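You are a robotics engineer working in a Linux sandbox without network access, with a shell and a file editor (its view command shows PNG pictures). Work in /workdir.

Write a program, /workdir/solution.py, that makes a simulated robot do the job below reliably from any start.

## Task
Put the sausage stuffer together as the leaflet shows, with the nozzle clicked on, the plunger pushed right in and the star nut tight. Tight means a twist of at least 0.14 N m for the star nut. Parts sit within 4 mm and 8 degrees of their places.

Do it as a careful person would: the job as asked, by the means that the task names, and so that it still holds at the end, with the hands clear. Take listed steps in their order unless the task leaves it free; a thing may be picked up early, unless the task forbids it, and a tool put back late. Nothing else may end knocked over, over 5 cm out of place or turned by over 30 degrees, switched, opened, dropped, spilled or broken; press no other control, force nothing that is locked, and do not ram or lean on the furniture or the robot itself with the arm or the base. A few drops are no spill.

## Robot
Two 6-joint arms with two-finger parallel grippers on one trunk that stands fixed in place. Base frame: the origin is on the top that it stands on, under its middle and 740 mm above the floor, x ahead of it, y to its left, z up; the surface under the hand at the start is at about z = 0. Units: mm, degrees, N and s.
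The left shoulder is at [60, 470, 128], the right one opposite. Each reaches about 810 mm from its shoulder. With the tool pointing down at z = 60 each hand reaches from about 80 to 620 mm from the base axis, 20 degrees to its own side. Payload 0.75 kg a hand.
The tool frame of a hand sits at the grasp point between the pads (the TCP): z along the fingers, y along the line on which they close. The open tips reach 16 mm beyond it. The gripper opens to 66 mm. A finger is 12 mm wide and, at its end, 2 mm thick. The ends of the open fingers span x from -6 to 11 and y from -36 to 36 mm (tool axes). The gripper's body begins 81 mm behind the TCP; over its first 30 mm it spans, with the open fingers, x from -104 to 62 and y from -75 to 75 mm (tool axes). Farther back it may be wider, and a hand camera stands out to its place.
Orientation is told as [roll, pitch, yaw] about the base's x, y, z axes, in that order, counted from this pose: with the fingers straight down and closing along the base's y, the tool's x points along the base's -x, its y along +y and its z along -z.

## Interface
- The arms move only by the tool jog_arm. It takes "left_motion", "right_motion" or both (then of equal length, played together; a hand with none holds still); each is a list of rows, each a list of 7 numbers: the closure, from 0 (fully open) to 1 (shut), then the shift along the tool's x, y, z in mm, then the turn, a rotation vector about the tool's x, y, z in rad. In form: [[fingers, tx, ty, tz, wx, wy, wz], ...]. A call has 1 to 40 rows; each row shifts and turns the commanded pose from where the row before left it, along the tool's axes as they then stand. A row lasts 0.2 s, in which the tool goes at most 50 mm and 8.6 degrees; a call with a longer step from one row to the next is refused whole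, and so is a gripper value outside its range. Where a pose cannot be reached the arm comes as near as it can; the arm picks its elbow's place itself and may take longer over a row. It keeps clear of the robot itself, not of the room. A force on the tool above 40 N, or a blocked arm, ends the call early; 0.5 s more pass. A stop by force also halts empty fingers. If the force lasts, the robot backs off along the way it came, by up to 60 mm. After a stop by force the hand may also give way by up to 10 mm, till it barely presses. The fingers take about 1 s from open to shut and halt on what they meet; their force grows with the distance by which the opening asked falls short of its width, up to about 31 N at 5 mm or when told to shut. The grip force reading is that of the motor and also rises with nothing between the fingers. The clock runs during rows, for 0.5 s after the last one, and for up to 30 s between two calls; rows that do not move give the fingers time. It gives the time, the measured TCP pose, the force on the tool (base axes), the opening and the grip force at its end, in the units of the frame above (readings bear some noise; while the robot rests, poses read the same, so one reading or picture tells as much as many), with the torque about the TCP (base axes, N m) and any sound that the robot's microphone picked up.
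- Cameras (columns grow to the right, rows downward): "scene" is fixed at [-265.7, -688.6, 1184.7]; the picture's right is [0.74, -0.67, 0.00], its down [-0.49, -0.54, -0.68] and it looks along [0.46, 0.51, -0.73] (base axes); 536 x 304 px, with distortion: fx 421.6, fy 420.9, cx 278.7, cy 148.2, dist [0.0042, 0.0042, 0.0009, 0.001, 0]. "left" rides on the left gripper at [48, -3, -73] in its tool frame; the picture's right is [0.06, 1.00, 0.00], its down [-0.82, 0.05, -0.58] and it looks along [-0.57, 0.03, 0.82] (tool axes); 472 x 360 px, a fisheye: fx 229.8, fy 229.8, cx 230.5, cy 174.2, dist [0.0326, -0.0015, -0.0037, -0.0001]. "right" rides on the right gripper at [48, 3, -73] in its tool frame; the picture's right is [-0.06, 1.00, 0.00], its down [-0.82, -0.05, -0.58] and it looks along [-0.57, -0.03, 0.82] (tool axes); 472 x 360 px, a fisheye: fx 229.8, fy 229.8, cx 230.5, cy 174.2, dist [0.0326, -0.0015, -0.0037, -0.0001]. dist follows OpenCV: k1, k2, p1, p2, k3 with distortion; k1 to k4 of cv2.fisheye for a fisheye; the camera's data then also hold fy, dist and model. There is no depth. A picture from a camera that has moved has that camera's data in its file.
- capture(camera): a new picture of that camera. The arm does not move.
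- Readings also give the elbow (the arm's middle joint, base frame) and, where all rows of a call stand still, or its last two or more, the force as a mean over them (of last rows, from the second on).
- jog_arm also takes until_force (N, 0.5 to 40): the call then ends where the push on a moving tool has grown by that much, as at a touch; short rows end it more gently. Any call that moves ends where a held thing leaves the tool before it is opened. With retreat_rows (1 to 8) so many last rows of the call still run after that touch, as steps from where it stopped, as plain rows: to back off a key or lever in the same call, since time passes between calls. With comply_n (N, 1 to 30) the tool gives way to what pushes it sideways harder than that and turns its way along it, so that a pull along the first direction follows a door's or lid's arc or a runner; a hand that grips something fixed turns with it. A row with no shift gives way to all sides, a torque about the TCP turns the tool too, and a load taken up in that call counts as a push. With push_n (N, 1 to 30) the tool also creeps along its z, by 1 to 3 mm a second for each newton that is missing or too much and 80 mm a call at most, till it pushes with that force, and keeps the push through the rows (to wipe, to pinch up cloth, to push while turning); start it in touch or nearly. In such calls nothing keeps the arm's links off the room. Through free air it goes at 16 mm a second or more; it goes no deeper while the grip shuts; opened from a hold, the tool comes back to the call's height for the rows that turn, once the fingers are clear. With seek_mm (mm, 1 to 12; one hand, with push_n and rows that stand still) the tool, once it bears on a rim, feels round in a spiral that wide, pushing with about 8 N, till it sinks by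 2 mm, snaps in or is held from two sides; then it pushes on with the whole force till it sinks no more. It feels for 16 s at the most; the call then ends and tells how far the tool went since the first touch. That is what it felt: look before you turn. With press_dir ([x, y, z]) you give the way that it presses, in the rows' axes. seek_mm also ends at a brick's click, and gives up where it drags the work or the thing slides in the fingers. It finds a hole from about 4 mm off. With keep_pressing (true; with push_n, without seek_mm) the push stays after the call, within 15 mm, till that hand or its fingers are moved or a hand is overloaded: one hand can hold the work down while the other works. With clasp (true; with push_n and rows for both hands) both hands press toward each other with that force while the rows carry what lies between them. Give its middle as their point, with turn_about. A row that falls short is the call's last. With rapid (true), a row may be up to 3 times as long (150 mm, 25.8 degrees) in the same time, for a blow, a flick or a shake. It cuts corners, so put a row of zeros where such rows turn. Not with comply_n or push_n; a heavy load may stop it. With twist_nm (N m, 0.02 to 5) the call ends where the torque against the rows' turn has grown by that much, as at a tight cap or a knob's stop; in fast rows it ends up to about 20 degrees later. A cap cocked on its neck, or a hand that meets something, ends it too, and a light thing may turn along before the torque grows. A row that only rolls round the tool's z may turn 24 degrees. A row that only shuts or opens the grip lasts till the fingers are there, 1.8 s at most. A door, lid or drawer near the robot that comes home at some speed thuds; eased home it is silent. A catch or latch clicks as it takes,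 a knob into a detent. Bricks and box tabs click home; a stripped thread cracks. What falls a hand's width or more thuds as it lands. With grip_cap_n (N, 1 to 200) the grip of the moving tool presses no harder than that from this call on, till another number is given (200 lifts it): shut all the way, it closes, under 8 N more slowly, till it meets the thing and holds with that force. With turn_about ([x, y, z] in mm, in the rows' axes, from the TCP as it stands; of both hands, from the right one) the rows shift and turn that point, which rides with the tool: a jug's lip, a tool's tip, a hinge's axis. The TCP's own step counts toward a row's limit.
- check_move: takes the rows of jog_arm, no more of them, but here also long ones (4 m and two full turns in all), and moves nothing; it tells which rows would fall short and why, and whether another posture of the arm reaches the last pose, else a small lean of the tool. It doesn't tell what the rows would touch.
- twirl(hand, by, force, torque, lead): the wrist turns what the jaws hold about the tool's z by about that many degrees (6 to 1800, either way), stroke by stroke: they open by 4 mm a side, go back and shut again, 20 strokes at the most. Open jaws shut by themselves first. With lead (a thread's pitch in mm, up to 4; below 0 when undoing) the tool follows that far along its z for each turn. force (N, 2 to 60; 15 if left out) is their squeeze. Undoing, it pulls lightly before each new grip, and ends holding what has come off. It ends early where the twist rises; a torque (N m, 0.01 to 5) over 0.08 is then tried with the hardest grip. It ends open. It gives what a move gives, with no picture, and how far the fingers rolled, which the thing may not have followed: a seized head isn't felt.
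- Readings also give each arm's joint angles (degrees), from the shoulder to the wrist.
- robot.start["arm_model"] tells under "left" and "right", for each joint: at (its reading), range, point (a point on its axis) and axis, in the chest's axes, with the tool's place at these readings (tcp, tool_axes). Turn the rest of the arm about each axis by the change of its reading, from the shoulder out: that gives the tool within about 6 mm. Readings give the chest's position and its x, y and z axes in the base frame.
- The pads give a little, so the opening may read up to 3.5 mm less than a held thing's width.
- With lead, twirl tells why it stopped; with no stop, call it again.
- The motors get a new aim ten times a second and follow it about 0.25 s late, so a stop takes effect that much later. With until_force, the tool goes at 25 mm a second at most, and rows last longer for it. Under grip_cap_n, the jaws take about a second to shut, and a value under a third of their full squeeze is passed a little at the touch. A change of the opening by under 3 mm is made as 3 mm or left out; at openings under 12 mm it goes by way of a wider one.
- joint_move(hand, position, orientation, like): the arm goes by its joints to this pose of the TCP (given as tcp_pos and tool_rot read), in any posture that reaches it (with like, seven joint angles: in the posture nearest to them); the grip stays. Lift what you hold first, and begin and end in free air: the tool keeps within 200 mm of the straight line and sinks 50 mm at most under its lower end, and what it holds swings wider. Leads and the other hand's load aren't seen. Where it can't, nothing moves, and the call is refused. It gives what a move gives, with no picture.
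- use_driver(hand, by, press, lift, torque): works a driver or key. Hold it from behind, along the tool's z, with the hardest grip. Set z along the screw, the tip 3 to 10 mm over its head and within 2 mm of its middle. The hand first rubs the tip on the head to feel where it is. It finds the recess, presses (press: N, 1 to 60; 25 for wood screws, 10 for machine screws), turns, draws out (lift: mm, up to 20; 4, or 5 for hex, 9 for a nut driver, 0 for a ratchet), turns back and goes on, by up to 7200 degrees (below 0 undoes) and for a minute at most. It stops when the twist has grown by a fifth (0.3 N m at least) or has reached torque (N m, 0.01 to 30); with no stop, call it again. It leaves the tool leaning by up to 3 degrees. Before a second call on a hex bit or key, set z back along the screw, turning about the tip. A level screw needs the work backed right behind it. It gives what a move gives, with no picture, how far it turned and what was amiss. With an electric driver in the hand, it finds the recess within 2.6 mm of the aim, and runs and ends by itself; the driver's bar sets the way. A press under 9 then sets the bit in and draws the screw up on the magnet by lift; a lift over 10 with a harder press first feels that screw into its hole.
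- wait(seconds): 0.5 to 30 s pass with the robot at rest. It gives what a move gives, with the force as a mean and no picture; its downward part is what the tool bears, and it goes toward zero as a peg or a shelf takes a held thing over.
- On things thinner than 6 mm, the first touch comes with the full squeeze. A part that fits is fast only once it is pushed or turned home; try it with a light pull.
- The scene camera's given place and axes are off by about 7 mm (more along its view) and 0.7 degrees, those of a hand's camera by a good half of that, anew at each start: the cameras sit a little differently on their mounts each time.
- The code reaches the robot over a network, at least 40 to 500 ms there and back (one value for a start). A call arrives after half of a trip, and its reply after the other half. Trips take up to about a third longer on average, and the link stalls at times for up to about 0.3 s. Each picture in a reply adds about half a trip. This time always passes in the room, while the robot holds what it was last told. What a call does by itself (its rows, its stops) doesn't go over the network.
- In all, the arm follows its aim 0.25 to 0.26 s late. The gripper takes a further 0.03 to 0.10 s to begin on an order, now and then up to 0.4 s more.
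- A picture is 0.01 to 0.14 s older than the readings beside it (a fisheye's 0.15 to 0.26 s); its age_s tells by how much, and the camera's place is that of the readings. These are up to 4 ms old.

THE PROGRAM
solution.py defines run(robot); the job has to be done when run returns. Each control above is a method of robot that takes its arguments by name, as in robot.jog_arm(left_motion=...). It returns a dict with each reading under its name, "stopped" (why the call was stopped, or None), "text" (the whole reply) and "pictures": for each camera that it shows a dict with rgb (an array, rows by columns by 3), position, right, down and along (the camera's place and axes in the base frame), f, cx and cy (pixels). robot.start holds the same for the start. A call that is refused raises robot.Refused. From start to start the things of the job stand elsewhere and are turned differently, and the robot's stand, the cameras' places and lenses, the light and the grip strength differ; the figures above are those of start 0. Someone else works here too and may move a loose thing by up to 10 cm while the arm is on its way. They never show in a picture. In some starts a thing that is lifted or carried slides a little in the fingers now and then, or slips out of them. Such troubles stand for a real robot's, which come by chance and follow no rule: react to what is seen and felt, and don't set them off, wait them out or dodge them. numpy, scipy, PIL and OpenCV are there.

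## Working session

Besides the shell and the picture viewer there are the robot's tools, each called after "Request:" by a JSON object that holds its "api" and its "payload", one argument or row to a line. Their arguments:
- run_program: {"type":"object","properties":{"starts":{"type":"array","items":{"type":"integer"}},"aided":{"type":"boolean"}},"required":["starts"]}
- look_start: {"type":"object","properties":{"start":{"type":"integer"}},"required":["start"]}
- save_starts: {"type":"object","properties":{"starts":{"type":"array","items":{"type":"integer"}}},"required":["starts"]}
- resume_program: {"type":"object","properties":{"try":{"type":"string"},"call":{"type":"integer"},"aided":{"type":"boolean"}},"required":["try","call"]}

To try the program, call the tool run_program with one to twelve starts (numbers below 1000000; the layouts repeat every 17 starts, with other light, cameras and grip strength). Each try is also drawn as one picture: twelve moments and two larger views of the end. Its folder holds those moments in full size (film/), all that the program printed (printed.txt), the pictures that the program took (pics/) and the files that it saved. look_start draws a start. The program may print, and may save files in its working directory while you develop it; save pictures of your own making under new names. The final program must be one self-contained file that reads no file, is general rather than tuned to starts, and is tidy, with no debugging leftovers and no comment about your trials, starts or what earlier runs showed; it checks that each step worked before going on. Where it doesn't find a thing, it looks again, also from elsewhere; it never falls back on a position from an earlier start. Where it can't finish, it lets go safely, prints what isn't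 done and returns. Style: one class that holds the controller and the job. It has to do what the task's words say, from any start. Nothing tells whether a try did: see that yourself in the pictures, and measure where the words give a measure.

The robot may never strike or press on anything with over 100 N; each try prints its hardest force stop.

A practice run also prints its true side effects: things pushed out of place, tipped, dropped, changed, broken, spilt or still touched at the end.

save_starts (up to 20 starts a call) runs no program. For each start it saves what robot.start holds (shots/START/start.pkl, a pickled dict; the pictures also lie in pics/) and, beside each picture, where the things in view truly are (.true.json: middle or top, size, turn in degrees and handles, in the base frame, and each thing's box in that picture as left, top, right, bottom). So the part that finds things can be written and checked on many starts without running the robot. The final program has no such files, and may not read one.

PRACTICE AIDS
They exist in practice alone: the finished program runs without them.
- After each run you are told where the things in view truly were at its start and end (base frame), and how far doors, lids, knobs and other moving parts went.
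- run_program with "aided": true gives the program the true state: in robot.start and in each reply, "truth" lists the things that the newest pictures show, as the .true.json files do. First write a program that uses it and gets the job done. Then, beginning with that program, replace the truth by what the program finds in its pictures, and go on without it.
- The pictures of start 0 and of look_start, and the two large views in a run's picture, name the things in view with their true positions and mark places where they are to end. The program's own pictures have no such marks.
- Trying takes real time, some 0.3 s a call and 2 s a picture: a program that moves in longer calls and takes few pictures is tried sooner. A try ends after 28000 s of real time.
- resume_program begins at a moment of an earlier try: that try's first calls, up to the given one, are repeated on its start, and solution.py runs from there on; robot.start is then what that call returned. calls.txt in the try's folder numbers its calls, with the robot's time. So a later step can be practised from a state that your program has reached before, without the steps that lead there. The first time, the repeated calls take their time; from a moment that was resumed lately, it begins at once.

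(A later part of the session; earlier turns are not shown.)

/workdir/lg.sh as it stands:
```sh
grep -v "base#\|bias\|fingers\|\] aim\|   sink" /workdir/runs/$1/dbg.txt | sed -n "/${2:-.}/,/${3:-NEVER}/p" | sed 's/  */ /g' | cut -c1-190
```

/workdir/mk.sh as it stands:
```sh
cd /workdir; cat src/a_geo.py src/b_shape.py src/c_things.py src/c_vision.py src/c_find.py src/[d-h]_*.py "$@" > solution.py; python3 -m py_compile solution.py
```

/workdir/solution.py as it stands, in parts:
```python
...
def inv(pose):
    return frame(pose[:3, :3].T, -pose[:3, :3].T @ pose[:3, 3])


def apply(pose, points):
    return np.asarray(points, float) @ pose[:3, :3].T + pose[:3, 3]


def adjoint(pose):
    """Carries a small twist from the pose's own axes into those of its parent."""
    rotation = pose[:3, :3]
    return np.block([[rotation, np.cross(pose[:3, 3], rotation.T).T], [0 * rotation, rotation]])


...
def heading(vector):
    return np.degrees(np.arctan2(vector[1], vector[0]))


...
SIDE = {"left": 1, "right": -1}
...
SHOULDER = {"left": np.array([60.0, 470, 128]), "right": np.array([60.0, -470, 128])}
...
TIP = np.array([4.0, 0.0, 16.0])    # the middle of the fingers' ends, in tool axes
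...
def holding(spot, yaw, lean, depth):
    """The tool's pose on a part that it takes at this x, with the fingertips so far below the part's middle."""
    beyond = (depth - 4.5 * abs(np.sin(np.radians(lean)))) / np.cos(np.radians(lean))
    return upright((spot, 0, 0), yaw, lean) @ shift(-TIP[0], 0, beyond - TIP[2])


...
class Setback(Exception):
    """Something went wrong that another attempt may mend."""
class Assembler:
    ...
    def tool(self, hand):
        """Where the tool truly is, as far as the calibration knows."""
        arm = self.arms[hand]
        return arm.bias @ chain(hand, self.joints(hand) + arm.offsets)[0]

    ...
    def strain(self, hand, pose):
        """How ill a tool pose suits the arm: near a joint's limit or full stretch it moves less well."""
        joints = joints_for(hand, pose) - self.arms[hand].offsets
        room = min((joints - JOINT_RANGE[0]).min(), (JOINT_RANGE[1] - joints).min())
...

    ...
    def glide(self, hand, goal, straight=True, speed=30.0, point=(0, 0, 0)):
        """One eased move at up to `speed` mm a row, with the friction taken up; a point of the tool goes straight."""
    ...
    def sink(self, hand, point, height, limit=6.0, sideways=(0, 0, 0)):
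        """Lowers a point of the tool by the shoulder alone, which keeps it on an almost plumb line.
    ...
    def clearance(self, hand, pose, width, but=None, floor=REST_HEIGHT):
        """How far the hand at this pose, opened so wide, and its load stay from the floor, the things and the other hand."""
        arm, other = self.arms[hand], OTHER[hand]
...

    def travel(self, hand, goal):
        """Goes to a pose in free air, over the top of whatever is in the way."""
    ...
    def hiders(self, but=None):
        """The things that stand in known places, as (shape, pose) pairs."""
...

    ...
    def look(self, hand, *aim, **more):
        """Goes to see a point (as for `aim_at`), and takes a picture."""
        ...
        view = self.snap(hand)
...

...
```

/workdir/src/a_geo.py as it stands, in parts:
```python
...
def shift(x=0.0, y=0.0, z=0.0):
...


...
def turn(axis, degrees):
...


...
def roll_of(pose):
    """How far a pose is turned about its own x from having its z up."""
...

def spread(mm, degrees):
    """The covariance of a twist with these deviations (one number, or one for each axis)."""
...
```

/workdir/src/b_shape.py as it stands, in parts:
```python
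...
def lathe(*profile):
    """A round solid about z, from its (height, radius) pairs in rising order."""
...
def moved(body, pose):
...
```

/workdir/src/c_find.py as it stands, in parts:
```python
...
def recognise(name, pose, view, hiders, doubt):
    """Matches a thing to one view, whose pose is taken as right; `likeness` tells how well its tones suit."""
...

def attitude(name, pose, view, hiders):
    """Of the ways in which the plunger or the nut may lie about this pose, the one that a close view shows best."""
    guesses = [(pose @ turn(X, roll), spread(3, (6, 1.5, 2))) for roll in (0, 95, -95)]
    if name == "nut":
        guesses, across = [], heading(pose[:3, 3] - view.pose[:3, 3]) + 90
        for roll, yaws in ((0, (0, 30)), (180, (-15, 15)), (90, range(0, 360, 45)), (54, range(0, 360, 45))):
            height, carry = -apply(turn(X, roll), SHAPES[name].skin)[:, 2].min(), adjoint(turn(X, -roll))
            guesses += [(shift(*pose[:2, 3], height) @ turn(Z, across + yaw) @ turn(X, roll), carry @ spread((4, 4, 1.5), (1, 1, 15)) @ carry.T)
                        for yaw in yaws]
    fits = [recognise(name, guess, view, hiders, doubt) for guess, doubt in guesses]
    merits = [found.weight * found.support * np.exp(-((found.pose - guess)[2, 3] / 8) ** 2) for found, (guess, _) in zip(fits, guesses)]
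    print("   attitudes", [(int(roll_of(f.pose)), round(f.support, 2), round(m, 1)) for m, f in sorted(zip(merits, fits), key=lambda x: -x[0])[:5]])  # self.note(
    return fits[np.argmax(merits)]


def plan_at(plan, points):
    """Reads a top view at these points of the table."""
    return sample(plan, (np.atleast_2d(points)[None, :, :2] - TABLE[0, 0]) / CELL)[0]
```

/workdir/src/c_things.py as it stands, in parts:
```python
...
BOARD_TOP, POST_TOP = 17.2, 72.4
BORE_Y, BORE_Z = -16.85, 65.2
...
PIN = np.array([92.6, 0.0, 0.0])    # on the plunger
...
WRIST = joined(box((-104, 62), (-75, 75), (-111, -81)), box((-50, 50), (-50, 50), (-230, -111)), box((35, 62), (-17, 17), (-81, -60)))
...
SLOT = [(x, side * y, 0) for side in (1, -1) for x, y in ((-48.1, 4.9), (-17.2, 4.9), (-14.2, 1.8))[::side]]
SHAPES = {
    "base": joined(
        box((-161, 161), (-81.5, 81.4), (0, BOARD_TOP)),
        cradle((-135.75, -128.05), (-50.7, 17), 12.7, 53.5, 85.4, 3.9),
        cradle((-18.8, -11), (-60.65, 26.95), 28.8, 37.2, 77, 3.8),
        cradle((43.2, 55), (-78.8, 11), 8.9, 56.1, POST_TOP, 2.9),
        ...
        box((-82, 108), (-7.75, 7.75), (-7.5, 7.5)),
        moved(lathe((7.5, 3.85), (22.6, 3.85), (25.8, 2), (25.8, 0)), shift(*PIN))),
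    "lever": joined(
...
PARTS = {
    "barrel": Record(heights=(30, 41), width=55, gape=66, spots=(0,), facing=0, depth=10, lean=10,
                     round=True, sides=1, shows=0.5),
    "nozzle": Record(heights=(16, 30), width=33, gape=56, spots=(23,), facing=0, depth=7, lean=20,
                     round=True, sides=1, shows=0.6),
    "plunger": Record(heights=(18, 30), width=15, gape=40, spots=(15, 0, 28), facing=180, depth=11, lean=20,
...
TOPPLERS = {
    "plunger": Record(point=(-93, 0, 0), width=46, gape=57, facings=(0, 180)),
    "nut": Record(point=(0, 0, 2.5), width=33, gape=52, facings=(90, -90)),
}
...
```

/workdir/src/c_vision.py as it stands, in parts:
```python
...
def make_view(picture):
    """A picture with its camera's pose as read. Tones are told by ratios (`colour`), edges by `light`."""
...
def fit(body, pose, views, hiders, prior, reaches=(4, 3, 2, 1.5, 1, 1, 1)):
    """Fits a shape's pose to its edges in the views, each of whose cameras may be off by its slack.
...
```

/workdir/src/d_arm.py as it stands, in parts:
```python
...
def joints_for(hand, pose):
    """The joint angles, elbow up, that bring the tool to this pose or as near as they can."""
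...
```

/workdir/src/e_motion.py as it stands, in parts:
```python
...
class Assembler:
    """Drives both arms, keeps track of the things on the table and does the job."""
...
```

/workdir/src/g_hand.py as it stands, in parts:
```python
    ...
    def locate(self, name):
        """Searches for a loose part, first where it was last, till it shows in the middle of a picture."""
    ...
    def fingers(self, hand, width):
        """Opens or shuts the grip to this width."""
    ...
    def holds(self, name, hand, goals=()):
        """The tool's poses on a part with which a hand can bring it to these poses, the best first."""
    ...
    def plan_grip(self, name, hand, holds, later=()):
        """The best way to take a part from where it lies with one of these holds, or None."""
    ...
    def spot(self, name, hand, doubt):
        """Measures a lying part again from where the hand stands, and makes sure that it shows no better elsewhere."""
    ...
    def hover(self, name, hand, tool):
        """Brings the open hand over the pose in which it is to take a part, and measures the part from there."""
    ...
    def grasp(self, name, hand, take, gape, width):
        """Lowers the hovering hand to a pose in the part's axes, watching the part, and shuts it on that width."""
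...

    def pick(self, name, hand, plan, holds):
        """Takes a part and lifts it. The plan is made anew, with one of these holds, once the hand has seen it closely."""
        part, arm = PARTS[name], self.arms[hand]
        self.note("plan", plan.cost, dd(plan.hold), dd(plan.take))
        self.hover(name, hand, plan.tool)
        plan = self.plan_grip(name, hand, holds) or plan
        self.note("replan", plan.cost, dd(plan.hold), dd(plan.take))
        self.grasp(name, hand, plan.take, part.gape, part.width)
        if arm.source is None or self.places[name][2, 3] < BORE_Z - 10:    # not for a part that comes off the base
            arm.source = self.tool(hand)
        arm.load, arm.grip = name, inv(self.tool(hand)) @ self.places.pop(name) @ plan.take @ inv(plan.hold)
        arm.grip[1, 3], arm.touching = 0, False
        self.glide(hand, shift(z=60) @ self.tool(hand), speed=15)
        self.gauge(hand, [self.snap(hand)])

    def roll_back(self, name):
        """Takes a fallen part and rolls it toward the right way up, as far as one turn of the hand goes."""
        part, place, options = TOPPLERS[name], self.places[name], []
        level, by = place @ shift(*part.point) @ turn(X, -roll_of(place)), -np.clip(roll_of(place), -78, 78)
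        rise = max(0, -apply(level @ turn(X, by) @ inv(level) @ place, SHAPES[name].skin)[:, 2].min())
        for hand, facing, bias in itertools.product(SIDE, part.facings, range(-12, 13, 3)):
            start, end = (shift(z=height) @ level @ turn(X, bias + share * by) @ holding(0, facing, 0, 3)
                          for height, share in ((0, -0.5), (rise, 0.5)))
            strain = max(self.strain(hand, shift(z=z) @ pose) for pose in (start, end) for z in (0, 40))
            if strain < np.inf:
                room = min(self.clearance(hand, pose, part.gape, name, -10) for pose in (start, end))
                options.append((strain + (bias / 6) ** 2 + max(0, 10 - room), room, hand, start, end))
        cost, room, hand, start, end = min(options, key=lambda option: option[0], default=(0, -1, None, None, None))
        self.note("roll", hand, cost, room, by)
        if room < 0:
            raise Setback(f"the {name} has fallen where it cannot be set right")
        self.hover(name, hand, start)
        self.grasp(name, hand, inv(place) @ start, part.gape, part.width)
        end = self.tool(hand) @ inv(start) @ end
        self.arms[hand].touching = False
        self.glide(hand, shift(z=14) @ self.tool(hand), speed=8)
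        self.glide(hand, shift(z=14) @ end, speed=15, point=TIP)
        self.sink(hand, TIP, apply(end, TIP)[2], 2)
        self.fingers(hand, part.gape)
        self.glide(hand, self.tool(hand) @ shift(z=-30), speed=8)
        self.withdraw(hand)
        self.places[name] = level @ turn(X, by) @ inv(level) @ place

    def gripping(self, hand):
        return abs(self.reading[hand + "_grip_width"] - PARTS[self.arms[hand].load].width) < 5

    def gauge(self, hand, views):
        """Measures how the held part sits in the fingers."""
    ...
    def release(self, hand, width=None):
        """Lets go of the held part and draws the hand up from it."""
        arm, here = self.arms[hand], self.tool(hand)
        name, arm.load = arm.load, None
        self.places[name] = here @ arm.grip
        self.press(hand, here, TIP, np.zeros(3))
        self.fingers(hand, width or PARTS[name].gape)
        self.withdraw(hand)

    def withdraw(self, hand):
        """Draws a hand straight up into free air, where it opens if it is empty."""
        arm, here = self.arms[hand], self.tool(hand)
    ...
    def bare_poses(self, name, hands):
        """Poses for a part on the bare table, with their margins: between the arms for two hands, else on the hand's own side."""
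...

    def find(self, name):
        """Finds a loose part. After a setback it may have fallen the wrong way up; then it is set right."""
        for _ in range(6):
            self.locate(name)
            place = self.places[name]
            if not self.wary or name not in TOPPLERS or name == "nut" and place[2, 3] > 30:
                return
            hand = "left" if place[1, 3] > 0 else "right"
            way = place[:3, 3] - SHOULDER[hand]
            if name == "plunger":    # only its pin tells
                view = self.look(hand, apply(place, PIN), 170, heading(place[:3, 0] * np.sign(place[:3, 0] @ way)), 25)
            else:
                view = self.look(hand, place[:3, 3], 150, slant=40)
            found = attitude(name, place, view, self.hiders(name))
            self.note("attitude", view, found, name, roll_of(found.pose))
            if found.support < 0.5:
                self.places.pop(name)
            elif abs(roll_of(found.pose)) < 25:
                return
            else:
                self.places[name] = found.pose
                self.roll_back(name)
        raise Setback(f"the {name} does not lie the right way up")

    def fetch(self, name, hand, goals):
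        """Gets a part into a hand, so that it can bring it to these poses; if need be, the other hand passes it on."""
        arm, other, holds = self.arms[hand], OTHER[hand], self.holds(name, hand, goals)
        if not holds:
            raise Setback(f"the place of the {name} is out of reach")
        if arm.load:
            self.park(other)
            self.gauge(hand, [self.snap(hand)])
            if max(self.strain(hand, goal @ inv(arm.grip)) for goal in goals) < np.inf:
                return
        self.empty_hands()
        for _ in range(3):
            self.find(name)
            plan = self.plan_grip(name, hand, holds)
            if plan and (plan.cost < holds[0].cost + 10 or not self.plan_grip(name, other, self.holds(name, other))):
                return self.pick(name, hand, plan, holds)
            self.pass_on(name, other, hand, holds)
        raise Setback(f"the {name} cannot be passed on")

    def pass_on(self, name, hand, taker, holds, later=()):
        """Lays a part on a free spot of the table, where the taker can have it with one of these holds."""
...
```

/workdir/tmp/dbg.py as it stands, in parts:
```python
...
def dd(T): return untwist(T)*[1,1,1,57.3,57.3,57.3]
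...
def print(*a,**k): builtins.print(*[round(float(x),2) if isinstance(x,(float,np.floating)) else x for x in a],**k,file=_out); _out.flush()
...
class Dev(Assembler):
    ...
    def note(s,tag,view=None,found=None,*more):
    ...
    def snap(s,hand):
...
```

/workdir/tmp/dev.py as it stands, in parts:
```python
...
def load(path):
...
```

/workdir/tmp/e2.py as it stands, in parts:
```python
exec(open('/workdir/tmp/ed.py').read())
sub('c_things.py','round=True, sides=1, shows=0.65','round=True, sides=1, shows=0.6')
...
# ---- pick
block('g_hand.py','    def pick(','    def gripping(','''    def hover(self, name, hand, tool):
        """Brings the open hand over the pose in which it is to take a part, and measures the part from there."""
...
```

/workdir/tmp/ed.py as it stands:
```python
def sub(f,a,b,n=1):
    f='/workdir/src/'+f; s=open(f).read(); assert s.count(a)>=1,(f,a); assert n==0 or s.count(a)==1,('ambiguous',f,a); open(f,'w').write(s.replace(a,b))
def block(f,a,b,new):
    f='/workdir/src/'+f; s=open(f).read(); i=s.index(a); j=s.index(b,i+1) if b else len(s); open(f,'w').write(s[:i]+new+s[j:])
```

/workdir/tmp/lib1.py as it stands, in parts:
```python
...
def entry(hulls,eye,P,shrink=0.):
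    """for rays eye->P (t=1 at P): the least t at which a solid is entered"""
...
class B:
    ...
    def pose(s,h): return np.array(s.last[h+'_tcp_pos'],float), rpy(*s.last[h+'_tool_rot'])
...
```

View /workdir/tmp/a.png

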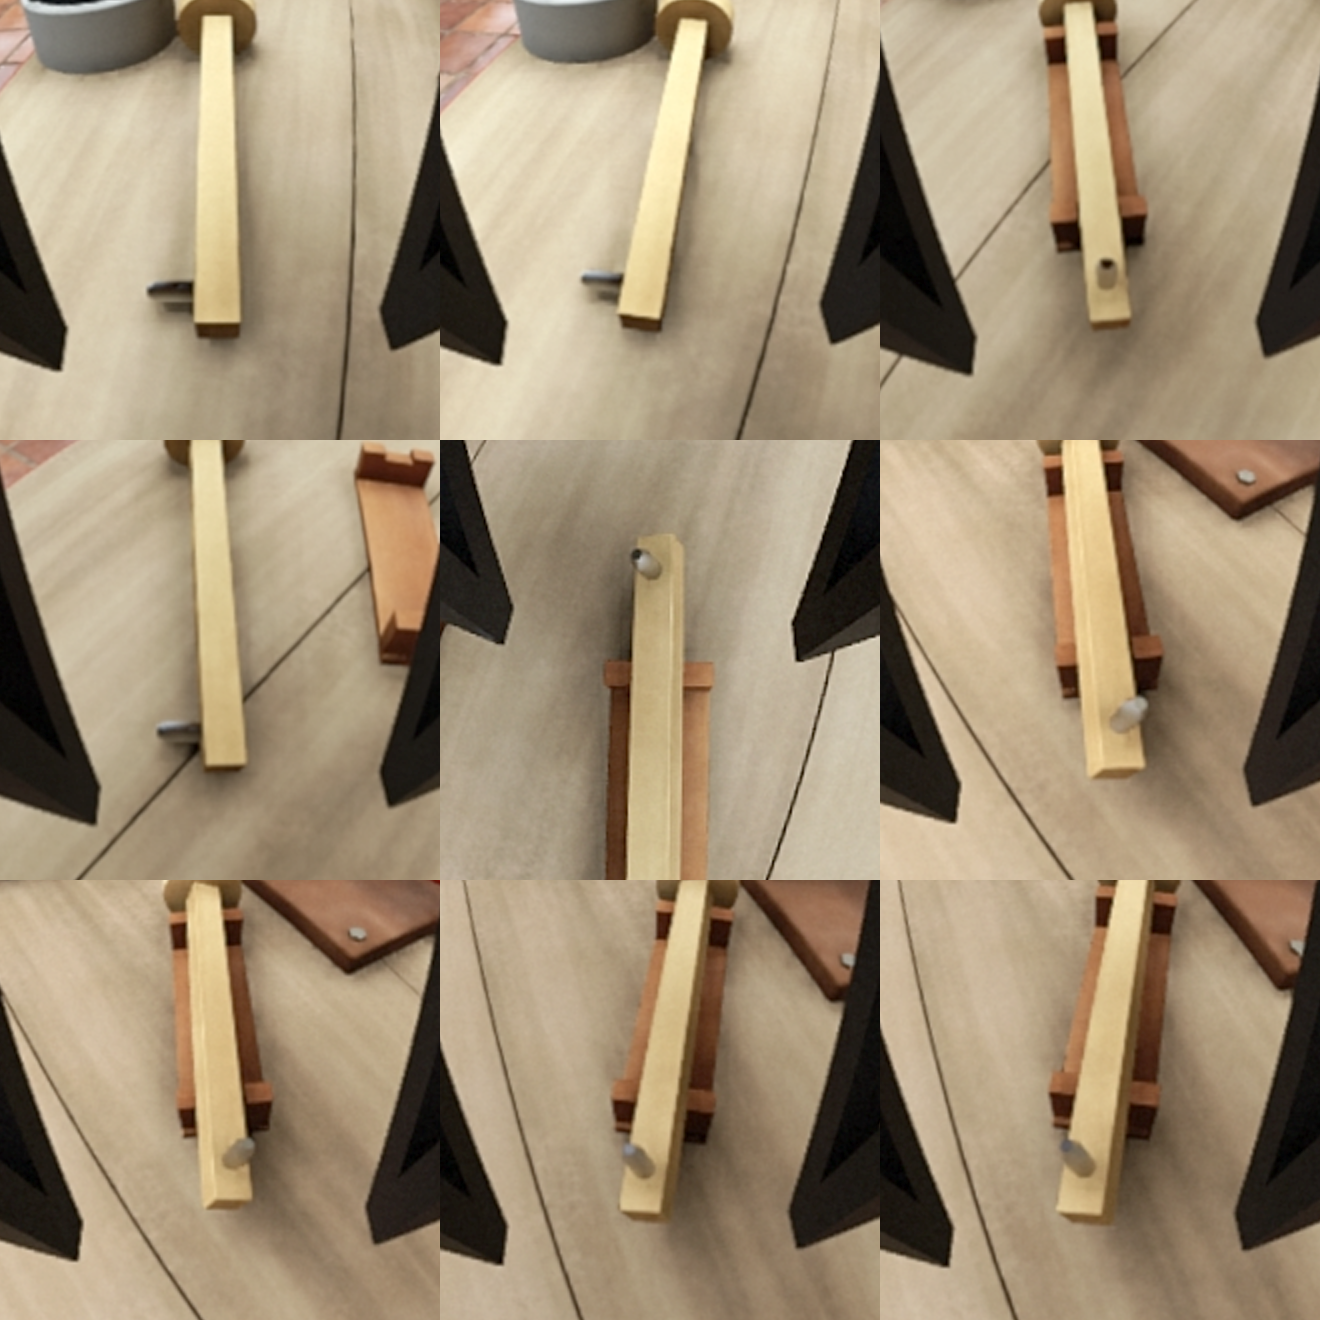

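```bash
cd /workdir && cat > tmp/t_pin.py <<'E'
exec(open('/workdir/tmp/dev.py').read())
import re
PEG=moved(lathe((7.5, 3.85), (22.6, 3.85), (25.8, 2), (25.8, 0)), shift(*PIN))
for run in ('040_start43','040_start44','040_start46','040_start47'):
    d=pickle.load(open(f'/workdir/runs/{run}/log.pkl','rb')); L=open(f'/workdir/runs/{run}/dbg.txt',errors='ignore').read()
    for i in [int(m[1]) for m in re.finditer(r'attitude#(\d+) .* plunger',L)]:
        v=d['views'][i]; w=make_view(v.lens); v.colour,v.light=w.colour,w.light
        P=v.places['plunger']; hid=[(SHAPES[n],p) for n,p in v.places.items() if n!='plunger']
        f=max((recognise('plunger',P@turn(X,r),v,hid,spread(4,(8,1.5,2))) for r in (0,22,-22)),key=lambda f:f.support*f.weight); v.slack=np.zeros((6,6))
        out=[fit(PEG,f.pose@turn(X,r),[v],hid,spread(1.2,(4,.1,.1)),(3,2,1.5,1.5)) for r in (0,90,-90)]
        print(run[-2:],i,'z%.0f s%.2f roll %4.0f'%(f.pose[2,3],f.support,roll_of(f.pose)),' '.join('%.2f(%2d)'%(o.support,o.weight) for o in out))
E
python3 tmp/t_pin.py
```

```text
43 27 z18 s0.70 roll   -4 0.15( 4) 0.75(14) 0.05( 0)
43 29 z18 s0.72 roll   -1 0.16( 3) 0.69(12) 0.06( 1)
43 31 z19 s0.73 roll   -4 0.10( 2) 0.64(11) 0.08( 1)
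43 33 z18 s0.73 roll   -1 0.10( 2) 0.69(13) 0.05( 0)
43 35 z18 s0.72 roll    1 0.15( 3) 0.66(12) 0.04( 0)
43 37 z18 s0.74 roll   -2 0.07( 1) 0.64(12) 0.07( 1)
44 26 z35 s0.87 roll   -0 0.81(19) 0.07( 1) 0.13( 2)
44 42 z19 s0.76 roll   -6 0.07( 2) 0.65(12) 0.05( 0)
44 44 z19 s0.77 roll   -6 0.06( 1) 0.68(11) 0.07( 1)
44 46 z19 s0.76 roll   -3 0.07( 1) 0.59(10) 0.04( 0)
44 48 z19 s0.76 roll   -5 0.17( 4) 0.70(11) 0.05( 0)
44 62 z18 s0.75 roll   -5 0.23( 5) 0.66(12) 0.04( 0)
44 64 z23 s0.70 roll    0 0.14( 3) 0.58( 9) 0.04( 0)
44 66 z18 s0.76 roll   -1 0.06( 1) 0.65(10) 0.04( 0)
44 68 z20 s0.76 roll   -6 0.06( 1) 0.55( 9) 0.07( 1)
44 70 z21 s0.73 roll   -3 0.10( 2) 0.65(10) 0.04( 0)
44 72 z19 s0.75 roll   -4 0.08( 2) 0.64(10) 0.05( 0)
46 26 z36 s0.77 roll  -17 0.83(19) 0.06( 1) 0.24( 3)
47 26 z31 s0.66 roll  -24 0.65(15) 0.05( 1) 0.26( 4)
47 29 z36 s0.72 roll  -20 0.73(16) 0.03( 0) 0.35( 5)
47 34 z35 s0.86 roll   17 0.78(20) 0.09( 1) 0.20( 4)
47 36 z36 s0.86 roll   17 0.76(21) 0.08( 1) 0.15( 3)
```

```bash
cd /workdir && cat > tmp/e3.py <<'E'
exec(open('/workdir/tmp/ed.py').read())
sub('c_things.py','''        moved(lathe((7.5, 3.85), (22.6, 3.85), (25.8, 2), (25.8, 0)), shift(*PIN))),''','''        PIN_SHAPE),''')
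sub('c_things.py','SHAPES = {\n','PIN_SHAPE = moved(lathe((7.5, 3.85), (22.6, 3.85), (25.8, 2), (25.8, 0)), shift(*PIN))\nSHAPES = {\n')
block('c_find.py','def attitude(','def plan_at(','''def plunger_attitude(pose, view, hiders):
    """The plunger's fit in a close view, rolled so that its pin is where it shows."""
    fits = [recognise("plunger", pose @ turn(X, roll), view, hiders, spread(4, (8, 1.5, 2))) for roll in (0, 22, -22)]
    found = max(fits, key=lambda found: found.weight * found.support)
    view.slack = np.zeros((6, 6))
    found.pose = max((found.pose @ turn(X, roll) for roll in (0, 90, -90)),
                     key=lambda pose: fit(PIN_SHAPE, pose, [view], hiders, spread(1.2, (4, 0.1, 0.1)), (3, 2, 1.5, 1.5)).support)
    return found


def nut_attitude(pose, view, hiders):
    """The nut's fit in a close view: upright, upside down, on its side, or leaning on its hub."""
    fits, across = [], heading(pose[:3, 3] - view.pose[:3, 3]) + 90
    for roll, yaws in ((0, (0, 30)), (180, (-15, 15)), (90, range(0, 360, 45)), (54, range(0, 360, 45))):
        height, carry = -apply(turn(X, roll), SHAPES["nut"].skin)[:, 2].min(), adjoint(turn(X, -roll))
        for yaw in yaws:
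            guess = shift(*pose[:2, 3], height) @ turn(Z, across + yaw) @ turn(X, roll)
            found = recognise("nut", guess, view, hiders, carry @ spread((4, 4, 1.5), (1, 1, 15)) @ carry.T)
            fits.append((found.weight * found.support * np.exp(-((found.pose[2, 3] - height) / 8) ** 2), found))
    print("   attitudes", [(int(roll_of(f.pose)), round(f.support, 2), round(m, 1)) for m, f in sorted(fits, key=lambda x: -x[0])[:5]])  # self.note(
    return max(fits, key=lambda entry: entry[0])[1]


''')
block('g_hand.py','    def roll_back(','    def gripping(','')
block('g_hand.py','    def find(','    def fetch(','''    def tilts(self, name, hand, level, facing):
        """The tool's poses, by their tilt about the x of a level frame, in which a hand can hold a fallen part there."""
        poses = {tilt: level @ turn(X, tilt) @ holding(0, facing, 0, 3) for tilt in range(-40, 41, 5)}
        return {tilt: pose for tilt, pose in poses.items()
                if max(self.strain(hand, shift(z=z) @ pose) for z in (0, 60)) < 6 and apply(pose, WRIST.skin)[:, 2].min() > 24
                and self.clearance(hand, pose, TOPPLERS[name].gape, name, -8) > 6}

    def roll_back(self, name):
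        """Takes a fallen part and rolls it toward the right way up. Where there is too little room, it goes to a free spot."""
        part, place = TOPPLERS[name], self.places[name]
        roll = roll_of(place)
        level = place @ shift(*part.point) @ turn(X, -roll)
        starts, hand, facing = max(((self.tilts(name, hand, level, facing), hand, facing) for hand in SIDE for facing in part.facings),
                                   key=lambda option: len(option[0]))
        ends = starts
        self.note("roll", hand, facing, list(starts))
        if len(starts) < 15 and name == "plunger":    # it cannot be carried by its head; its rod is square
            self.places[name] = place @ turn(X, -np.sign(roll) * 90)
            hand = "right" if self.plan_grip(name, "right", self.holds(name, "right")) else "left"
            return self.pass_on(name, hand, hand, self.holds(name, hand))
        if not starts:
            raise Setback(f"the {name} has fallen out of reach")
        if len(starts) < 15:
            spots = sorted(self.bare_poses(name, (hand,)), key=lambda spot: -spot[1])[:200:8]
            levels = [shift(*pose[:2, 3], level[2, 3]) @ turn(Z, self.chance.uniform(0, 360)) for pose, _ in spots]
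            ends = max([starts, *(self.tilts(name, hand, level, facing) for level in levels)], key=len)
        first = max(starts, key=lambda tilt: tilt * roll)
        start, end = starts[first], ends[min(ends, key=lambda tilt: abs(roll + tilt - first))]
        end = shift(z=max(0, -apply(end @ inv(start) @ place, SHAPES[name].skin)[:, 2].min())) @ end
        self.note("rolling", first, list(ends), end[:3, 3])
        self.hover(name, hand, start)
        self.grasp(name, hand, inv(place) @ start, part.gape, part.width)
        self.take_up(name, hand, self.places[name], 14)
        if ends is not starts:
            self.travel(hand, shift(z=50) @ end)
        self.glide(hand, shift(z=14) @ end, speed=15, point=TIP)
        self.sink(hand, TIP, apply(end, TIP)[2] - 1, 2)
        self.release(hand, part.gape)

    def find(self, name):
        """Finds a loose part. After a setback it may have fallen the wrong way up; then it is set right."""
        for _ in range(7):
            self.locate(name)
            place = self.places[name]
            if not self.wary or name not in TOPPLERS or place[2, 3] > POST_TOP:
                return
            hand = "left" if place[1, 3] > 0 else "right"
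            if name == "plunger":
                along = place[:3, 0] * np.sign(place[:3, 0] @ (place[:3, 3] - SHOULDER[hand]))
                view = self.look(hand, apply(place, PIN), 170, heading(along), 25)
                found = plunger_attitude(place, view, self.hiders(name))
            else:
                view = self.look(hand, place[:3, 3], 150, slant=40)
                found = nut_attitude(place, view, self.hiders(name))
            self.note("attitude", view, found, name, roll_of(found.pose))
            if found.support < 0.5:
                del self.places[name]
                continue
            self.places[name] = found.pose
            if abs(roll_of(found.pose)) < 35:
                return
            self.roll_back(name)
        raise Setback(f"the {name} does not lie the right way up")

''')
block('g_hand.py','''    def pick(''','''    def gripping(''','''    def take_up(self, name, hand, pose, height):
        """Lifts the part that the hand has shut on, and that lies in this pose."""
        arm, here = self.arms[hand], self.tool(hand)
        if arm.source is None or pose[2, 3] < BORE_Z - 10:    # what comes off the base is not to be laid back there
            arm.source = here
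        del self.places[name]
        arm.load, arm.grip, arm.touching = name, inv(here) @ pose, False
        arm.grip[1, 3] = 0
        self.glide(hand, shift(z=height) @ here, speed=15)

    def pick(self, name, hand, plan, holds):
        """Takes a part and lifts it. The plan is made anew, with one of these holds, once the hand has seen it closely."""
        self.note("plan", plan.cost, dd(plan.hold), dd(plan.take))
        self.hover(name, hand, plan.tool)
        plan = self.plan_grip(name, hand, holds) or plan
        self.note("replan", plan.cost, dd(plan.hold), dd(plan.take))
        self.grasp(name, hand, plan.take, PARTS[name].gape, PARTS[name].width)
        self.take_up(name, hand, self.places[name] @ plan.take @ inv(plan.hold), 60)
        self.gauge(hand, [self.snap(hand)])

''')
sub('g_hand.py','''        self.fingers(hand, width or PARTS[name].gape)
        self.withdraw(hand)
''','''        self.fingers(hand, width or PARTS[name].gape)
        if abs(here[2, 1]) > 0.3:    # one finger lies under the part
            self.glide(hand, here @ shift(z=-25), speed=8)
        self.withdraw(hand)
''')
E
python3 tmp/e3.py && sh mk.sh tmp/dbg.py tmp/xc.py && wc -l solution.py
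```

```text
1788 solution.py
```

Request:
{"api": "run_program", "payload": {
  "starts": [43,44,46,47],
  "aided": true
}}

```text
start 43: the program ran to its end; ended at 621 s after 402 calls; force stops 1, the hardest at 43 N; side effects: none; picture: runs/041_start43/film.png
truly, at the start (base frame, mm): stuffer barrel middle [285.0, 239.0, 42.0], turned 5.0 degrees; plunger middle [244.0, -76.0, 33.0], turned -96.0 degrees; stuffer lever middle [491.0, -247.0, 18.0], turned 20.0 degrees; sausage nozzle middle [459.0, 365.0, 30.0], turned -113.0 degrees; star nut middle [473.0, 284.0, 11.0], turned -106.0 degrees; plunger rest middle [244.0, -68.0, 14.0], turned -96.0 degrees; barrel rest middle [281.0, 241.0, 15.0], turned -85.0 degrees; nozzle rest middle [459.0, 360.0, 13.0], turned -93.0 degrees; lever rest middle [467.0, -280.0, 8.0], turned -169.0 degrees; leaflet middle [682.0, 111.0, 133.0], turned -86.0 degrees
truly, at the end (base frame, mm): stuffer barrel middle [285.0, 239.0, 42.0], turned 5.0 degrees; plunger middle [239.0, -77.0, 33.0], turned -99.0 degrees; stuffer lever middle [491.0, -247.0, 18.0], turned 20.0 degrees; sausage nozzle middle [459.0, 365.0, 30.0], turned -113.0 degrees; star nut middle [443.0, 290.0, 16.0], turned -110.0 degrees; nozzle rest middle [459.0, 360.0, 13.0], turned -93.0 degrees; barrel rest middle [281.0, 241.0, 15.0], turned -85.0 degrees; lever rest middle [467.0, -280.0, 8.0], turned -169.0 degrees

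start 44: the program ran to its end; ended at 6213 s after 3473 calls; force stops 0; side effects: none; picture: runs/041_start44/film.png
truly, at the start (base frame, mm): stuffer barrel middle [250.0, 193.0, 42.0], turned 34.0 degrees; plunger middle [184.0, -123.0, 33.0], turned -52.0 degrees; stuffer lever middle [443.0, -280.0, 7.0], turned -60.0 degrees; sausage nozzle middle [386.0, 302.0, 30.0], turned -82.0 degrees; star nut middle [438.0, 386.0, 11.0], turned -140.0 degrees; nozzle rest middle [389.0, 298.0, 13.0], turned -62.0 degrees; plunger rest middle [179.0, -117.0, 14.0], turned -52.0 degrees; barrel rest middle [246.0, 193.0, 15.0], turned -56.0 degrees; leaflet middle [673.0, 120.0, 133.0], turned -85.0 degrees; lever rest middle [505.0, -295.0, 8.0], turned -154.0 degrees; meat basin middle [680.0, 580.0, 36.0], turned -90.0 degrees
truly, at the end (base frame, mm): stuffer barrel middle [250.0, 193.0, 42.0], turned 34.0 degrees; plunger middle [349.0, -282.0, 18.0], turned -60.0 degrees; stuffer lever middle [443.0, -280.0, 7.0], turned -60.0 degrees; sausage nozzle middle [386.0, 302.0, 30.0], turned -82.0 degrees; star nut middle [448.0, 382.0, 11.0], turned -124.0 degrees; nozzle rest middle [389.0, 298.0, 13.0], turned -62.0 degrees; barrel rest middle [246.0, 193.0, 15.0], turned -56.0 degrees; lever rest middle [505.0, -295.0, 8.0], turned -154.0 degrees; plunger rest middle [177.0, -119.0, 14.0], turned -49.0 degrees

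start 46: the program ran to its end; ended at 636 s after 381 calls; force stops 0; side effects: none; picture: runs/041_start46/film.png
truly, at the start (base frame, mm): stuffer barrel middle [249.0, 262.0, 42.0], turned 19.0 degrees; plunger middle [230.0, 51.0, 33.0], turned -72.0 degrees; stuffer lever middle [469.0, -169.0, 6.0], turned -135.0 degrees; sausage nozzle middle [404.0, 423.0, 30.0], turned -115.0 degrees; star nut middle [472.0, 357.0, 11.0], turned 23.0 degrees; nozzle rest middle [403.0, 418.0, 13.0], turned -95.0 degrees; barrel rest middle [245.0, 263.0, 15.0], turned -71.0 degrees; leaflet middle [644.0, 251.0, 133.0], turned -81.0 degrees; plunger rest middle [228.0, 58.0, 14.0], turned -72.0 degrees
truly, at the end (base frame, mm): stuffer barrel middle [249.0, 262.0, 42.0], turned 19.0 degrees; plunger middle [111.0, 7.0, 19.0], turned -62.0 degrees; stuffer lever middle [469.0, -169.0, 6.0], turned -135.0 degrees; sausage nozzle middle [404.0, 423.0, 30.0], turned -115.0 degrees; star nut middle [465.0, 389.0, 11.0], turned 48.0 degrees; nozzle rest middle [403.0, 418.0, 13.0], turned -95.0 degrees; barrel rest middle [245.0, 263.0, 15.0], turned -71.0 degrees; leaflet middle [644.0, 251.0, 133.0], turned -81.0 degrees; lever rest middle [426.0, -114.0, 8.0], turned -152.0 degrees

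start 47: the program ran to its end; ended at 1747 s after 853 calls; force stops 0; side effects: none; picture: runs/041_start47/film.png
truly, at the start (base frame, mm): stuffer barrel middle [168.0, 149.0, 42.0], turned 14.0 degrees; plunger middle [204.0, -159.0, 33.0], turned -117.0 degrees; stuffer lever middle [454.0, -303.0, 8.0], turned -104.0 degrees; sausage nozzle middle [329.0, 360.0, 30.0], turned -129.0 degrees; star nut middle [366.0, 203.0, 11.0], turned 171.0 degrees; plunger rest middle [208.0, -152.0, 14.0], turned -117.0 degrees; barrel rest middle [164.0, 150.0, 15.0], turned -76.0 degrees; leaflet middle [617.0, 65.0, 133.0], turned -96.0 degrees; lever rest middle [418.0, -291.0, 8.0], turned 172.0 degrees; nozzle rest middle [327.0, 355.0, 13.0], turned -109.0 degrees
truly, at the end (base frame, mm): stuffer barrel middle [168.0, 149.0, 42.0], turned 14.0 degrees; plunger middle [257.0, -333.0, 18.0], turned -20.0 degrees; stuffer lever middle [454.0, -303.0, 8.0], turned -104.0 degrees; sausage nozzle middle [329.0, 360.0, 30.0], turned -129.0 degrees; star nut middle [447.0, 330.0, 11.0], turned -115.0 degrees; nozzle rest middle [327.0, 355.0, 13.0], turned -109.0 degrees; lever rest middle [418.0, -291.0, 8.0], turned 172.0 degrees; plunger rest middle [205.0, -158.0, 14.0], turned -116.0 degrees; barrel rest middle [164.0, 150.0, 15.0], turned -76.0 degrees; meat basin middle [630.0, 531.0, 36.0], turned -89.0 degrees
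```

```bash
cd /workdir; for r in runs/041*; do echo "== $r"; grep -a "Setback\|attitude#\|\] roll\|Error\|TEXT\|relay" $r/dbg.txt | grep -av "INJECT\|dropped" | sed 's/np.float..//g; s/  */ /g; s/Setback //; s/ypr//; s/ l[01]\.[0-9]*//; s/, -*[0-9]*, .*, \(-*[0-9]*\]\)\( \[.*\)\{0,1\}$/..\1/' | cut -c1-110 | head -44; done
```

```text
== runs/041_start43
TRUTH plunger [([242.0, -75.0, 33.0], -97.0, 0)]
 attitude#26 s0.83 w145 [248.9 -69.7 31.9]  -96.9 -0.3 -0.4 plunger -0.45
TRUTH plunger [([242.0, -75.0, 33.0], -97.0, 0)]
RESULT plunger True
TRUTH nut [([471.0, 283.0, 11.0], -107.0, 0)]
 attitude#33 s0.79 w48 [476.3 286.2 10.1]  106.9 3.1 1.7 nut 1.7
TRUTH nut [([471.0, 283.0, 11.0], -107.0, 0)]
RESULT nut True
TRUTH plunger [([241.0, -77.0, 33.0], -97.0, 0)]
 attitude#40 s0.86 w148 [247. -71.7 32.7]  -97.4 0.1 -0.4 plunger -0.37
TRUTH plunger [([241.0, -77.0, 33.0], -97.0, 0)]
RESULT plunger True
TRUTH nut [([443.0, 290.0, 16.0], -110.0, 90)]
 attitude#47 s0.63 w45 [452.3 296.2 11.9]  -20.9 -0.5 89.5 nut 90.02
361s [227] roll left 90 [-35..20]
367s [230] rolling 20 [-35..20]
 [244] TEXT stopped in row 1 (left hand): the force on the tool passed its limit at 43 N (the readings are fro
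while nut: stopped in row 1 (left hand): the force on the tool passed its limit at 43 N (the readings are from
 [245] TEXT None ['stops so far: 1, the hardest at 43 N']
 [246] TEXT None ['stops so far: 1, the hardest at 43 N']
 [247] TEXT None ['stops so far: 1, the hardest at 43 N']
 [248] TEXT None ['stops so far: 1, the hardest at 43 N']
 [249] TEXT None ['stops so far: 1, the hardest at 43 N']
 [250] TEXT None ['stops so far: 1, the hardest at 43 N']
 [251] TEXT None ['stops so far: 1, the hardest at 43 N']
 [252] TEXT None ['stops so far: 1, the hardest at 43 N']
 [254] TEXT None ['stops so far: 1, the hardest at 43 N']
 [255] TEXT None ['stops so far: 1, the hardest at 43 N']
 attitude#52 s0.63 w37 [449.8 294.5 11.9]  -65.5 -0.4 52.5 nut 52.5
405s [256] roll left 90 []
while nut: the nut has fallen out of reach
 [257] TEXT None ['stops so far: 1, the hardest at 43 N']
 [258] TEXT None ['stops so far: 1, the hardest at 43 N']
 [259] TEXT None ['stops so far: 1, the hardest at 43 N']
 [260] TEXT None ['stops so far: 1, the hardest at 43 N']
 [261] TEXT None ['stops so far: 1, the hardest at 43 N']
 [262] TEXT None ['stops so far: 1, the hardest at 43 N']
 [263] TEXT None ['stops so far: 1, the hardest at 43 N']
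 [264] TEXT None ['stops so far: 1, the hardest at 43 N']
 [266] TEXT None ['stops so far: 1, the hardest at 43 N']
 [267] TEXT None ['stops so far: 1, the hardest at 43 N']
 attitude#54 s0.69 w44 [448.7 293. 10.9]  97.6 2.9 2.4 nut 2.39
TRUTH nut [([443.0, 290.0, 16.0], -110.0, 90)]
RESULT nut True
== runs/041_start44
TRUTH plunger [([182.0, -124.0, 33.0], -50.0, 0)]
 attitude#26 s0.88 w139 [ 182.8 -123.2 35. ]  -49.3 0.2 0.6 plunger 0.6
TRUTH plunger [([182.0, -124.0, 33.0], -50.0, 0)]
RESULT plunger True
TRUTH nut [([439.0, 379.0, 11.0], -146.0, 0)]
 attitude#33 s0.76 w44 [434.1 382.1 10.4]  122.9 -0.0 -0.1 nut -0.05
TRUTH nut [([439.0, 379.0, 11.0], -146.0, 0)]
RESULT nut True
TRUTH plunger [([181.0, -131.0, 35.0], -49.0, 61)]
 attitude#40 s0.70 w141 [ 181.7 -129.1 37.4]  -48.2 1.0 63.8 plunger 63.78
325s [184] roll right 0 [-40..-20]
336s [190] relay 0.56 9 [ 245. -305. 23.5 0. 0. -15. ] [ 13.3 0. 6.9 -177.3 0. 31.3]
 attitude#49 s0.68 w118 [ 237. -306.4 18.4]  -14.6 -4.4 84.3 plunger 86.31
411s [235] roll right 0 [-40..-10]
420s [241] relay 1.15 9 [ 245. -335. 23.5 0. 0. 90. ] [ 13.3 0. 6.9 -177.3 0. 31.3]
 attitude#58 s0.77 w131 [ 246.1 -336.4 18. ]  90.1 -3.7 86.0 plunger 88.52
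500s [280] roll right 0 [15..40]
509s [286] relay 0.83 9 [ 275. -320. 23.5 -0. 0. -30. ] [ 13.3 0. 6.9 -177.3 0. 31.3]
 attitude#67 s0.76 w96 [ 271.9 -320.4 19.4]  -30.1 -5.4 84.1 plunger 92.41
592s [329] roll right 0 [-40..0]
603s [335] relay 1.44 9 [ 320. -200. 23.5 -0. -0. 105. ] [ 13.3 0. 6.9 -177.3 0. 31.3]
 attitude#76 s0.73 w129 [ 317.2 -201.4 18.4]  105.2 -3.5 86.1 plunger 88.34
682s [377] roll right 0 [-25..40]
693s [383] relay 0.81 9 [ 245. -335. 23.5 0. 0. 90. ] [ 13.3 0. 6.9 -177.3 0. 31.3]
 attitude#85 s0.75 w131 [ 239.1 -336.8 17.5]  89.7 -4.7 84.4 plunger 87.0
763s [425] roll right 0 [20..40]
772s [431] relay 0.95 9 [ 335. -275. 23.5 -0. -0. 105. ] [ 13.3 0. 6.9 -177.3 0. 31.3]
 attitude#94 s0.67 w118 [ 332.6 -274.3 18.8]  104.8 -6.0 82.9 plunger 86.22
843s [474] roll right 0 [-20..40]
853s [480] relay 0.9 9 [ 170. -260. 23.5 0. 0. 15. ] [ 13.3 0. 6.9 -177.3 0. 31.3]
while plunger: the plunger does not lie the right way up
 attitude#103 s0.67 w116 [ 168.8 -264.2 20.5]  16.1 -4.2 80.3 plunger 98.77
945s [528] roll left 0 []
954s [534] relay 2.16 9 [ 335. -275. 23.5 -0. 0. 105. ] [ 12. 0. 6.2 -179.3 0. 15.7]
 attitude#112 s0.74 w97 [ 332.1 -271.2 18.3]  105.0 -4.4 85.4 plunger 88.74
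1037s [575] roll right 0 [-20..40]
1047s [581] relay 0.7 9 [ 260. -335. 23.5 0. 0. 90. ] [ 13.3 0. 6.9 -177.3 0. 31.3]
 attitude#121 s0.75 w135 [ 256.2 -340.4 19.6]  90.0 -2.6 86.5 plunger 87.6
1116s [622] roll right 0 [15..40]
1125s [628] relay 0.89 9 [ 230. -305. 23.5 0. 0. 0. ] [ 13.3 0. 6.9 -177.3 0. 31.3]
 attitude#130 s0.73 w128 [ 226.3 -311.4 22.3]  1.2 -4.5 85.4 plunger 88.77
1208s [670] roll right 0 [-40..-20]
1217s [676] relay 1.28 9 [ 245. -335. 23.5 0. 0. 90. ] [ 13.3 0. 6.9 -177.3 0. 31.3]
 attitude#139 s0.76 w99 [ 244. -332.8 18.5]  90.2 -3.8 86.1 plunger 90.78
== runs/041_start46
TRUTH plunger [([230.0, 52.0, 33.0], -72.0, 0)]
 attitude#26 s0.92 w113 [224.7 55.2 32. ]  -72.2 -0.4 -0.5 plunger -0.52
TRUTH plunger [([230.0, 52.0, 33.0], -72.0, 0)]
RESULT plunger True
TRUTH nut [([471.0, 359.0, 11.0], 23.0, 0)]
 attitude#33 s0.80 w41 [463.7 362.4 10.6]  115.1 -0.0 0.1 nut 0.1
TRUTH nut [([471.0, 359.0, 11.0], 23.0, 0)]
RESULT nut True
TRUTH plunger [([227.0, 54.0, 36.0], -74.0, 2)]
 attitude#40 s0.84 w156 [221.6 57.1 34.2]  -73.9 2.6 1.3 plunger 1.3
TRUTH plunger [([227.0, 54.0, 36.0], -74.0, 2)]
RESULT plunger True
TRUTH nut [([473.0, 383.0, 16.0], -5.0, 90)]
 attitude#47 s0.63 w40 [466.8 386. 14.4]  175.2 -0.3 89.7 nut 90.05
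371s [221] roll left -90 [-25..30]
378s [224] rolling 30 [-25..30]
 attitude#53 s0.70 w45 [459.5 393.4 13.5]  -176.7 -1.3 50.2 nut 50.19
440s [264] roll left -90 [-25..30]
446s [267] rolling 30 [-25..30]
 attitude#59 s0.85 w49 [454.7 398.3 10.8]  62.6 -0.0 -0.2 nut -0.18
TRUTH nut [([462.0, 394.0, 11.0], 32.0, 0)]
RESULT nut True
TRUTH plunger [([111.0, 7.0, 19.0], -62.0, 63)]
 attitude#67 s0.58 w154 [130.1 3.6 43.3]  -61.7 -3.2 5.6 plunger 5.59
TRUTH plunger [([111.0, 7.0, 19.0], -62.0, 63)]
RESULT plunger True
TRUTH nut [([465.0, 389.0, 11.0], 48.0, 0)]
 attitude#74 s0.71 w40 [457.4 392.9 10.6]  82.4 0.0 0.1 nut 0.1
TRUTH nut [([465.0, 389.0, 11.0], 48.0, 0)]
RESULT nut True
== runs/041_start47
TRUTH plunger [([230.0, -183.0, 18.0], -114.0, 81)]
 attitude#26 s0.75 w159 [ 229.1 -179.9 20.2]  -113.2 -3.7 -84.2 plunger -85.54
224s [102] roll right 180 [-10..35]
234s [108] relay 8.16 9 [ 275. -305. 23.5 0. 0. 90. ] [ 12. 0. 6.2 -179.3 0. 15.7]
 attitude#35 s0.75 w128 [ 270.4 -303.5 18.1]  90.2 -5.2 -84.1 plunger -87.08
318s [151] roll right 0 [5..40]
329s [157] relay 1.3 9 [ 245. -320. 23.5 0. 0. -15. ] [ 13.3 0. 6.9 -177.3 0. 31.3]
 attitude#44 s0.76 w99 [ 243.2 -318.3 19.1]  -15.2 -5.5 -84.2 plunger -88.26
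414s [195] roll right 0 [-40..-10]
425s [201] relay 1.29 9 [ 275. -305. 23.5 0. 0. 90. ] [ 13.3 0. 6.9 -177.3 0. 31.3]
 attitude#53 s0.75 w132 [ 274.2 -305.9 19.7]  91.0 -4.7 -82.3 plunger -83.86
519s [245] roll right 0 [5..40]
531s [251] relay 1.35 9 [ 185. -290. 23.5 0. 0. 0. ] [ 13.9 0. 7.1 -175.7 0. 39. ]
 attitude#62 s0.75 w134 [ 181.5 -290.6 19.2]  -0.7 -4.5 -83.6 plunger -94.6
626s [295] roll left 0 []
637s [301] relay 1.08 9 [ 260. -365. 23.5 0. 0. 75. ] [ 13.3 0. 6.9 -177.3 0. 31.3]
 attitude#71 s0.69 w121 [ 255.6 -367.9 19.5]  74.4 -3.8 -85.4 plunger -87.5
727s [340] roll right 0 [20..40]
738s [346] relay 0.83 9 [ 245. -335. 23.5 0. 0. -15. ] [ 13.3 0. 6.9 -177.3 0. 31.3]
 attitude#80 s0.70 w125 [ 240.1 -338.1 18.1]  -15.1 -2.6 -85.3 plunger -86.11
826s [384] roll right 0 [-40..-20]
837s [390] relay 1.19 9 [ 260. -350. 23.5 0. 0. 75. ] [ 13.3 0. 6.9 -177.3 0. 31.3]
while plunger: the plunger does not lie the right way up
 attitude#89 s0.77 w135 [ 255.9 -354.9 19.4]  75.0 -3.9 -85.3 plunger -87.37
939s [437] roll right 0 [20..40]
949s [443] relay 0.81 9 [ 260. -350. 23.5 0. 0. -15. ] [ 13.3 0. 6.9 -177.3 0. 31.3]
 attitude#98 s0.77 w94 [ 259.5 -351.5 18.5]  -15.6 -6.2 -82.6 plunger -93.93
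1038s [482] roll right 0 [-40..-15]
1049s [488] relay 0.89 9 [ 275. -320. 23.5 0. 0. 90. ] [ 13.3 0. 6.9 -177.3 0. 31.3]
 attitude#107 s0.77 w134 [ 270.7 -322.2 16.9]  90.0 -3.8 -84.8 plunger -93.47
1145s [534] roll right 0 [5..40]
1156s [540] relay 1.15 9 [ 245. -320. 23.5 0. 0. -15. ] [ 13.3 0. 6.9 -177.3 0. 31.3]
 attitude#116 s0.75 w127 [ 247.1 -318.2 20. ]  -15.1 -1.5 -0.0 plunger -0.01
TRUTH plunger [([241.0, -316.0, 17.0], -17.0, 99)]
RESULT plunger True
TRUTH nut [([366.0, 205.0, 11.0], 170.0, 0)]
 attitude#123 s0.75 w47 [362.1 205.1 10.2]  20.2 -0.1 -0.1 nut -0.09
TRUTH nut [([366.0, 205.0, 11.0], 170.0, 0)]
RESULT nut True
TRUTH plunger [([246.0, -330.0, 18.0], -20.0, 5)]
 attitude#130 s0.90 w112 [ 248.8 -329.9 18. ]  -19.2 -4.7 -0.2 plunger -0.2
TRUTH plunger [([246.0, -330.0, 18.0], -20.0, 5)]
RESULT plunger True
TRUTH nut [([366.0, 207.0, 11.0], 170.0, 0)]
```

```bash
cd /workdir && sh lg.sh 041_start43 "rolling 20" "stopped in row" | head -20; cat > tmp/t_tilt.py <<'E'
exec(open('/workdir/tmp/dev.py').read())
class R: start={}
a=Assembler(R)
for r in (250,320,390,460,530):
    row=[]
    for yaw in range(0,180,15):
        level=shift(*(SHOULDER['right'][:2]+r*np.array([np.cos(.7),np.sin(.7)])),23.5)@turn(Z,40+yaw)
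        best=[]
        for facing in (0,180):
            ok=[t for t in range(-50,51,5) if max(a.strain('right',shift(z=z)@level@turn(X,t)@holding(0,facing,0,3)) for z in (0,60))<6]
            best=max(best,ok,key=len)
        row.append('%3d..%3d'%(best[0],best[-1]) if best else '   --   ')
    print(r,' '.join(row))
for t in (-40,-20,0,20,40): print(joints_for('right',shift(*(SHOULDER['right'][:2]+320*np.array([np.cos(.7),np.sin(.7)])),23.5)@turn(Z,40)@turn(X,t)@holding(0,0,0,3)))
E
python3 tmp/t_tilt.py
```

```text
367s [230] rolling 20 [-35, -30, -25, -20, -15, -10, -5, 0, 5, 10, 15, 20] [455.3 303.9 24.2]
 spot#49 s0.49 w36 l0.84 [453.2 294.6 1.6] ypr -23.8 4.9 81.7 nut
 spot#50 s0.51 w45 l0.93 [455.5 298.2 -2. ] ypr -22.2 3.0 81.0 nut
 [244] TEXT stopped in row 1 (left hand): the force on the tool passed its limit at 43 N (the readings are from after the stop); the commanded pose is now the measured one ['stops so far: 1,
250 -50.. 50 -45.. 50  -5.. 50  -5.. 50   0.. 50   0.. 50   0.. 50   0.. 50   0.. 50  -5.. 50  -5.. 50 -50.. 50
320 -50.. 50 -50.. 50 -50.. 50 -35.. 50 -25.. 50 -20.. 50 -20.. 50 -20.. 50 -25.. 50 -30.. 50 -50.. 50 -50.. 50
390 -50.. 50 -50.. 50 -50.. 50 -50.. 50 -50.. 45 -40.. 40 -25.. 40 -30.. 40 -50.. 45 -50.. 50 -50.. 50 -50.. 50
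460 -50.. 50 -50.. 50 -50.. 50 -50.. 40 -50.. 30 -45.. 30 -30.. 30 -45.. 30 -50.. 30 -50.. 40 -50.. 50 -50.. 50
530 -50.. 50 -50.. 45 -50.. 20 -50.. 15 -50.. 10 -50.. 10 -35.. 10 -50.. 10 -50.. 10 -50.. 15 -50.. 20 -50.. 45
[ 62.97  16.09 119.19 -39.53  68.42  45.84]
[ 52.76   8.25 121.76 -23.47  56.88  26.89]
[ 40.11   5.36 122.69  -0.    51.95   0.11]
[ 27.45   8.21 121.82  23.51  56.8  -26.73]
[ 17.21  16.03 119.3   39.63  68.3  -45.76]
```

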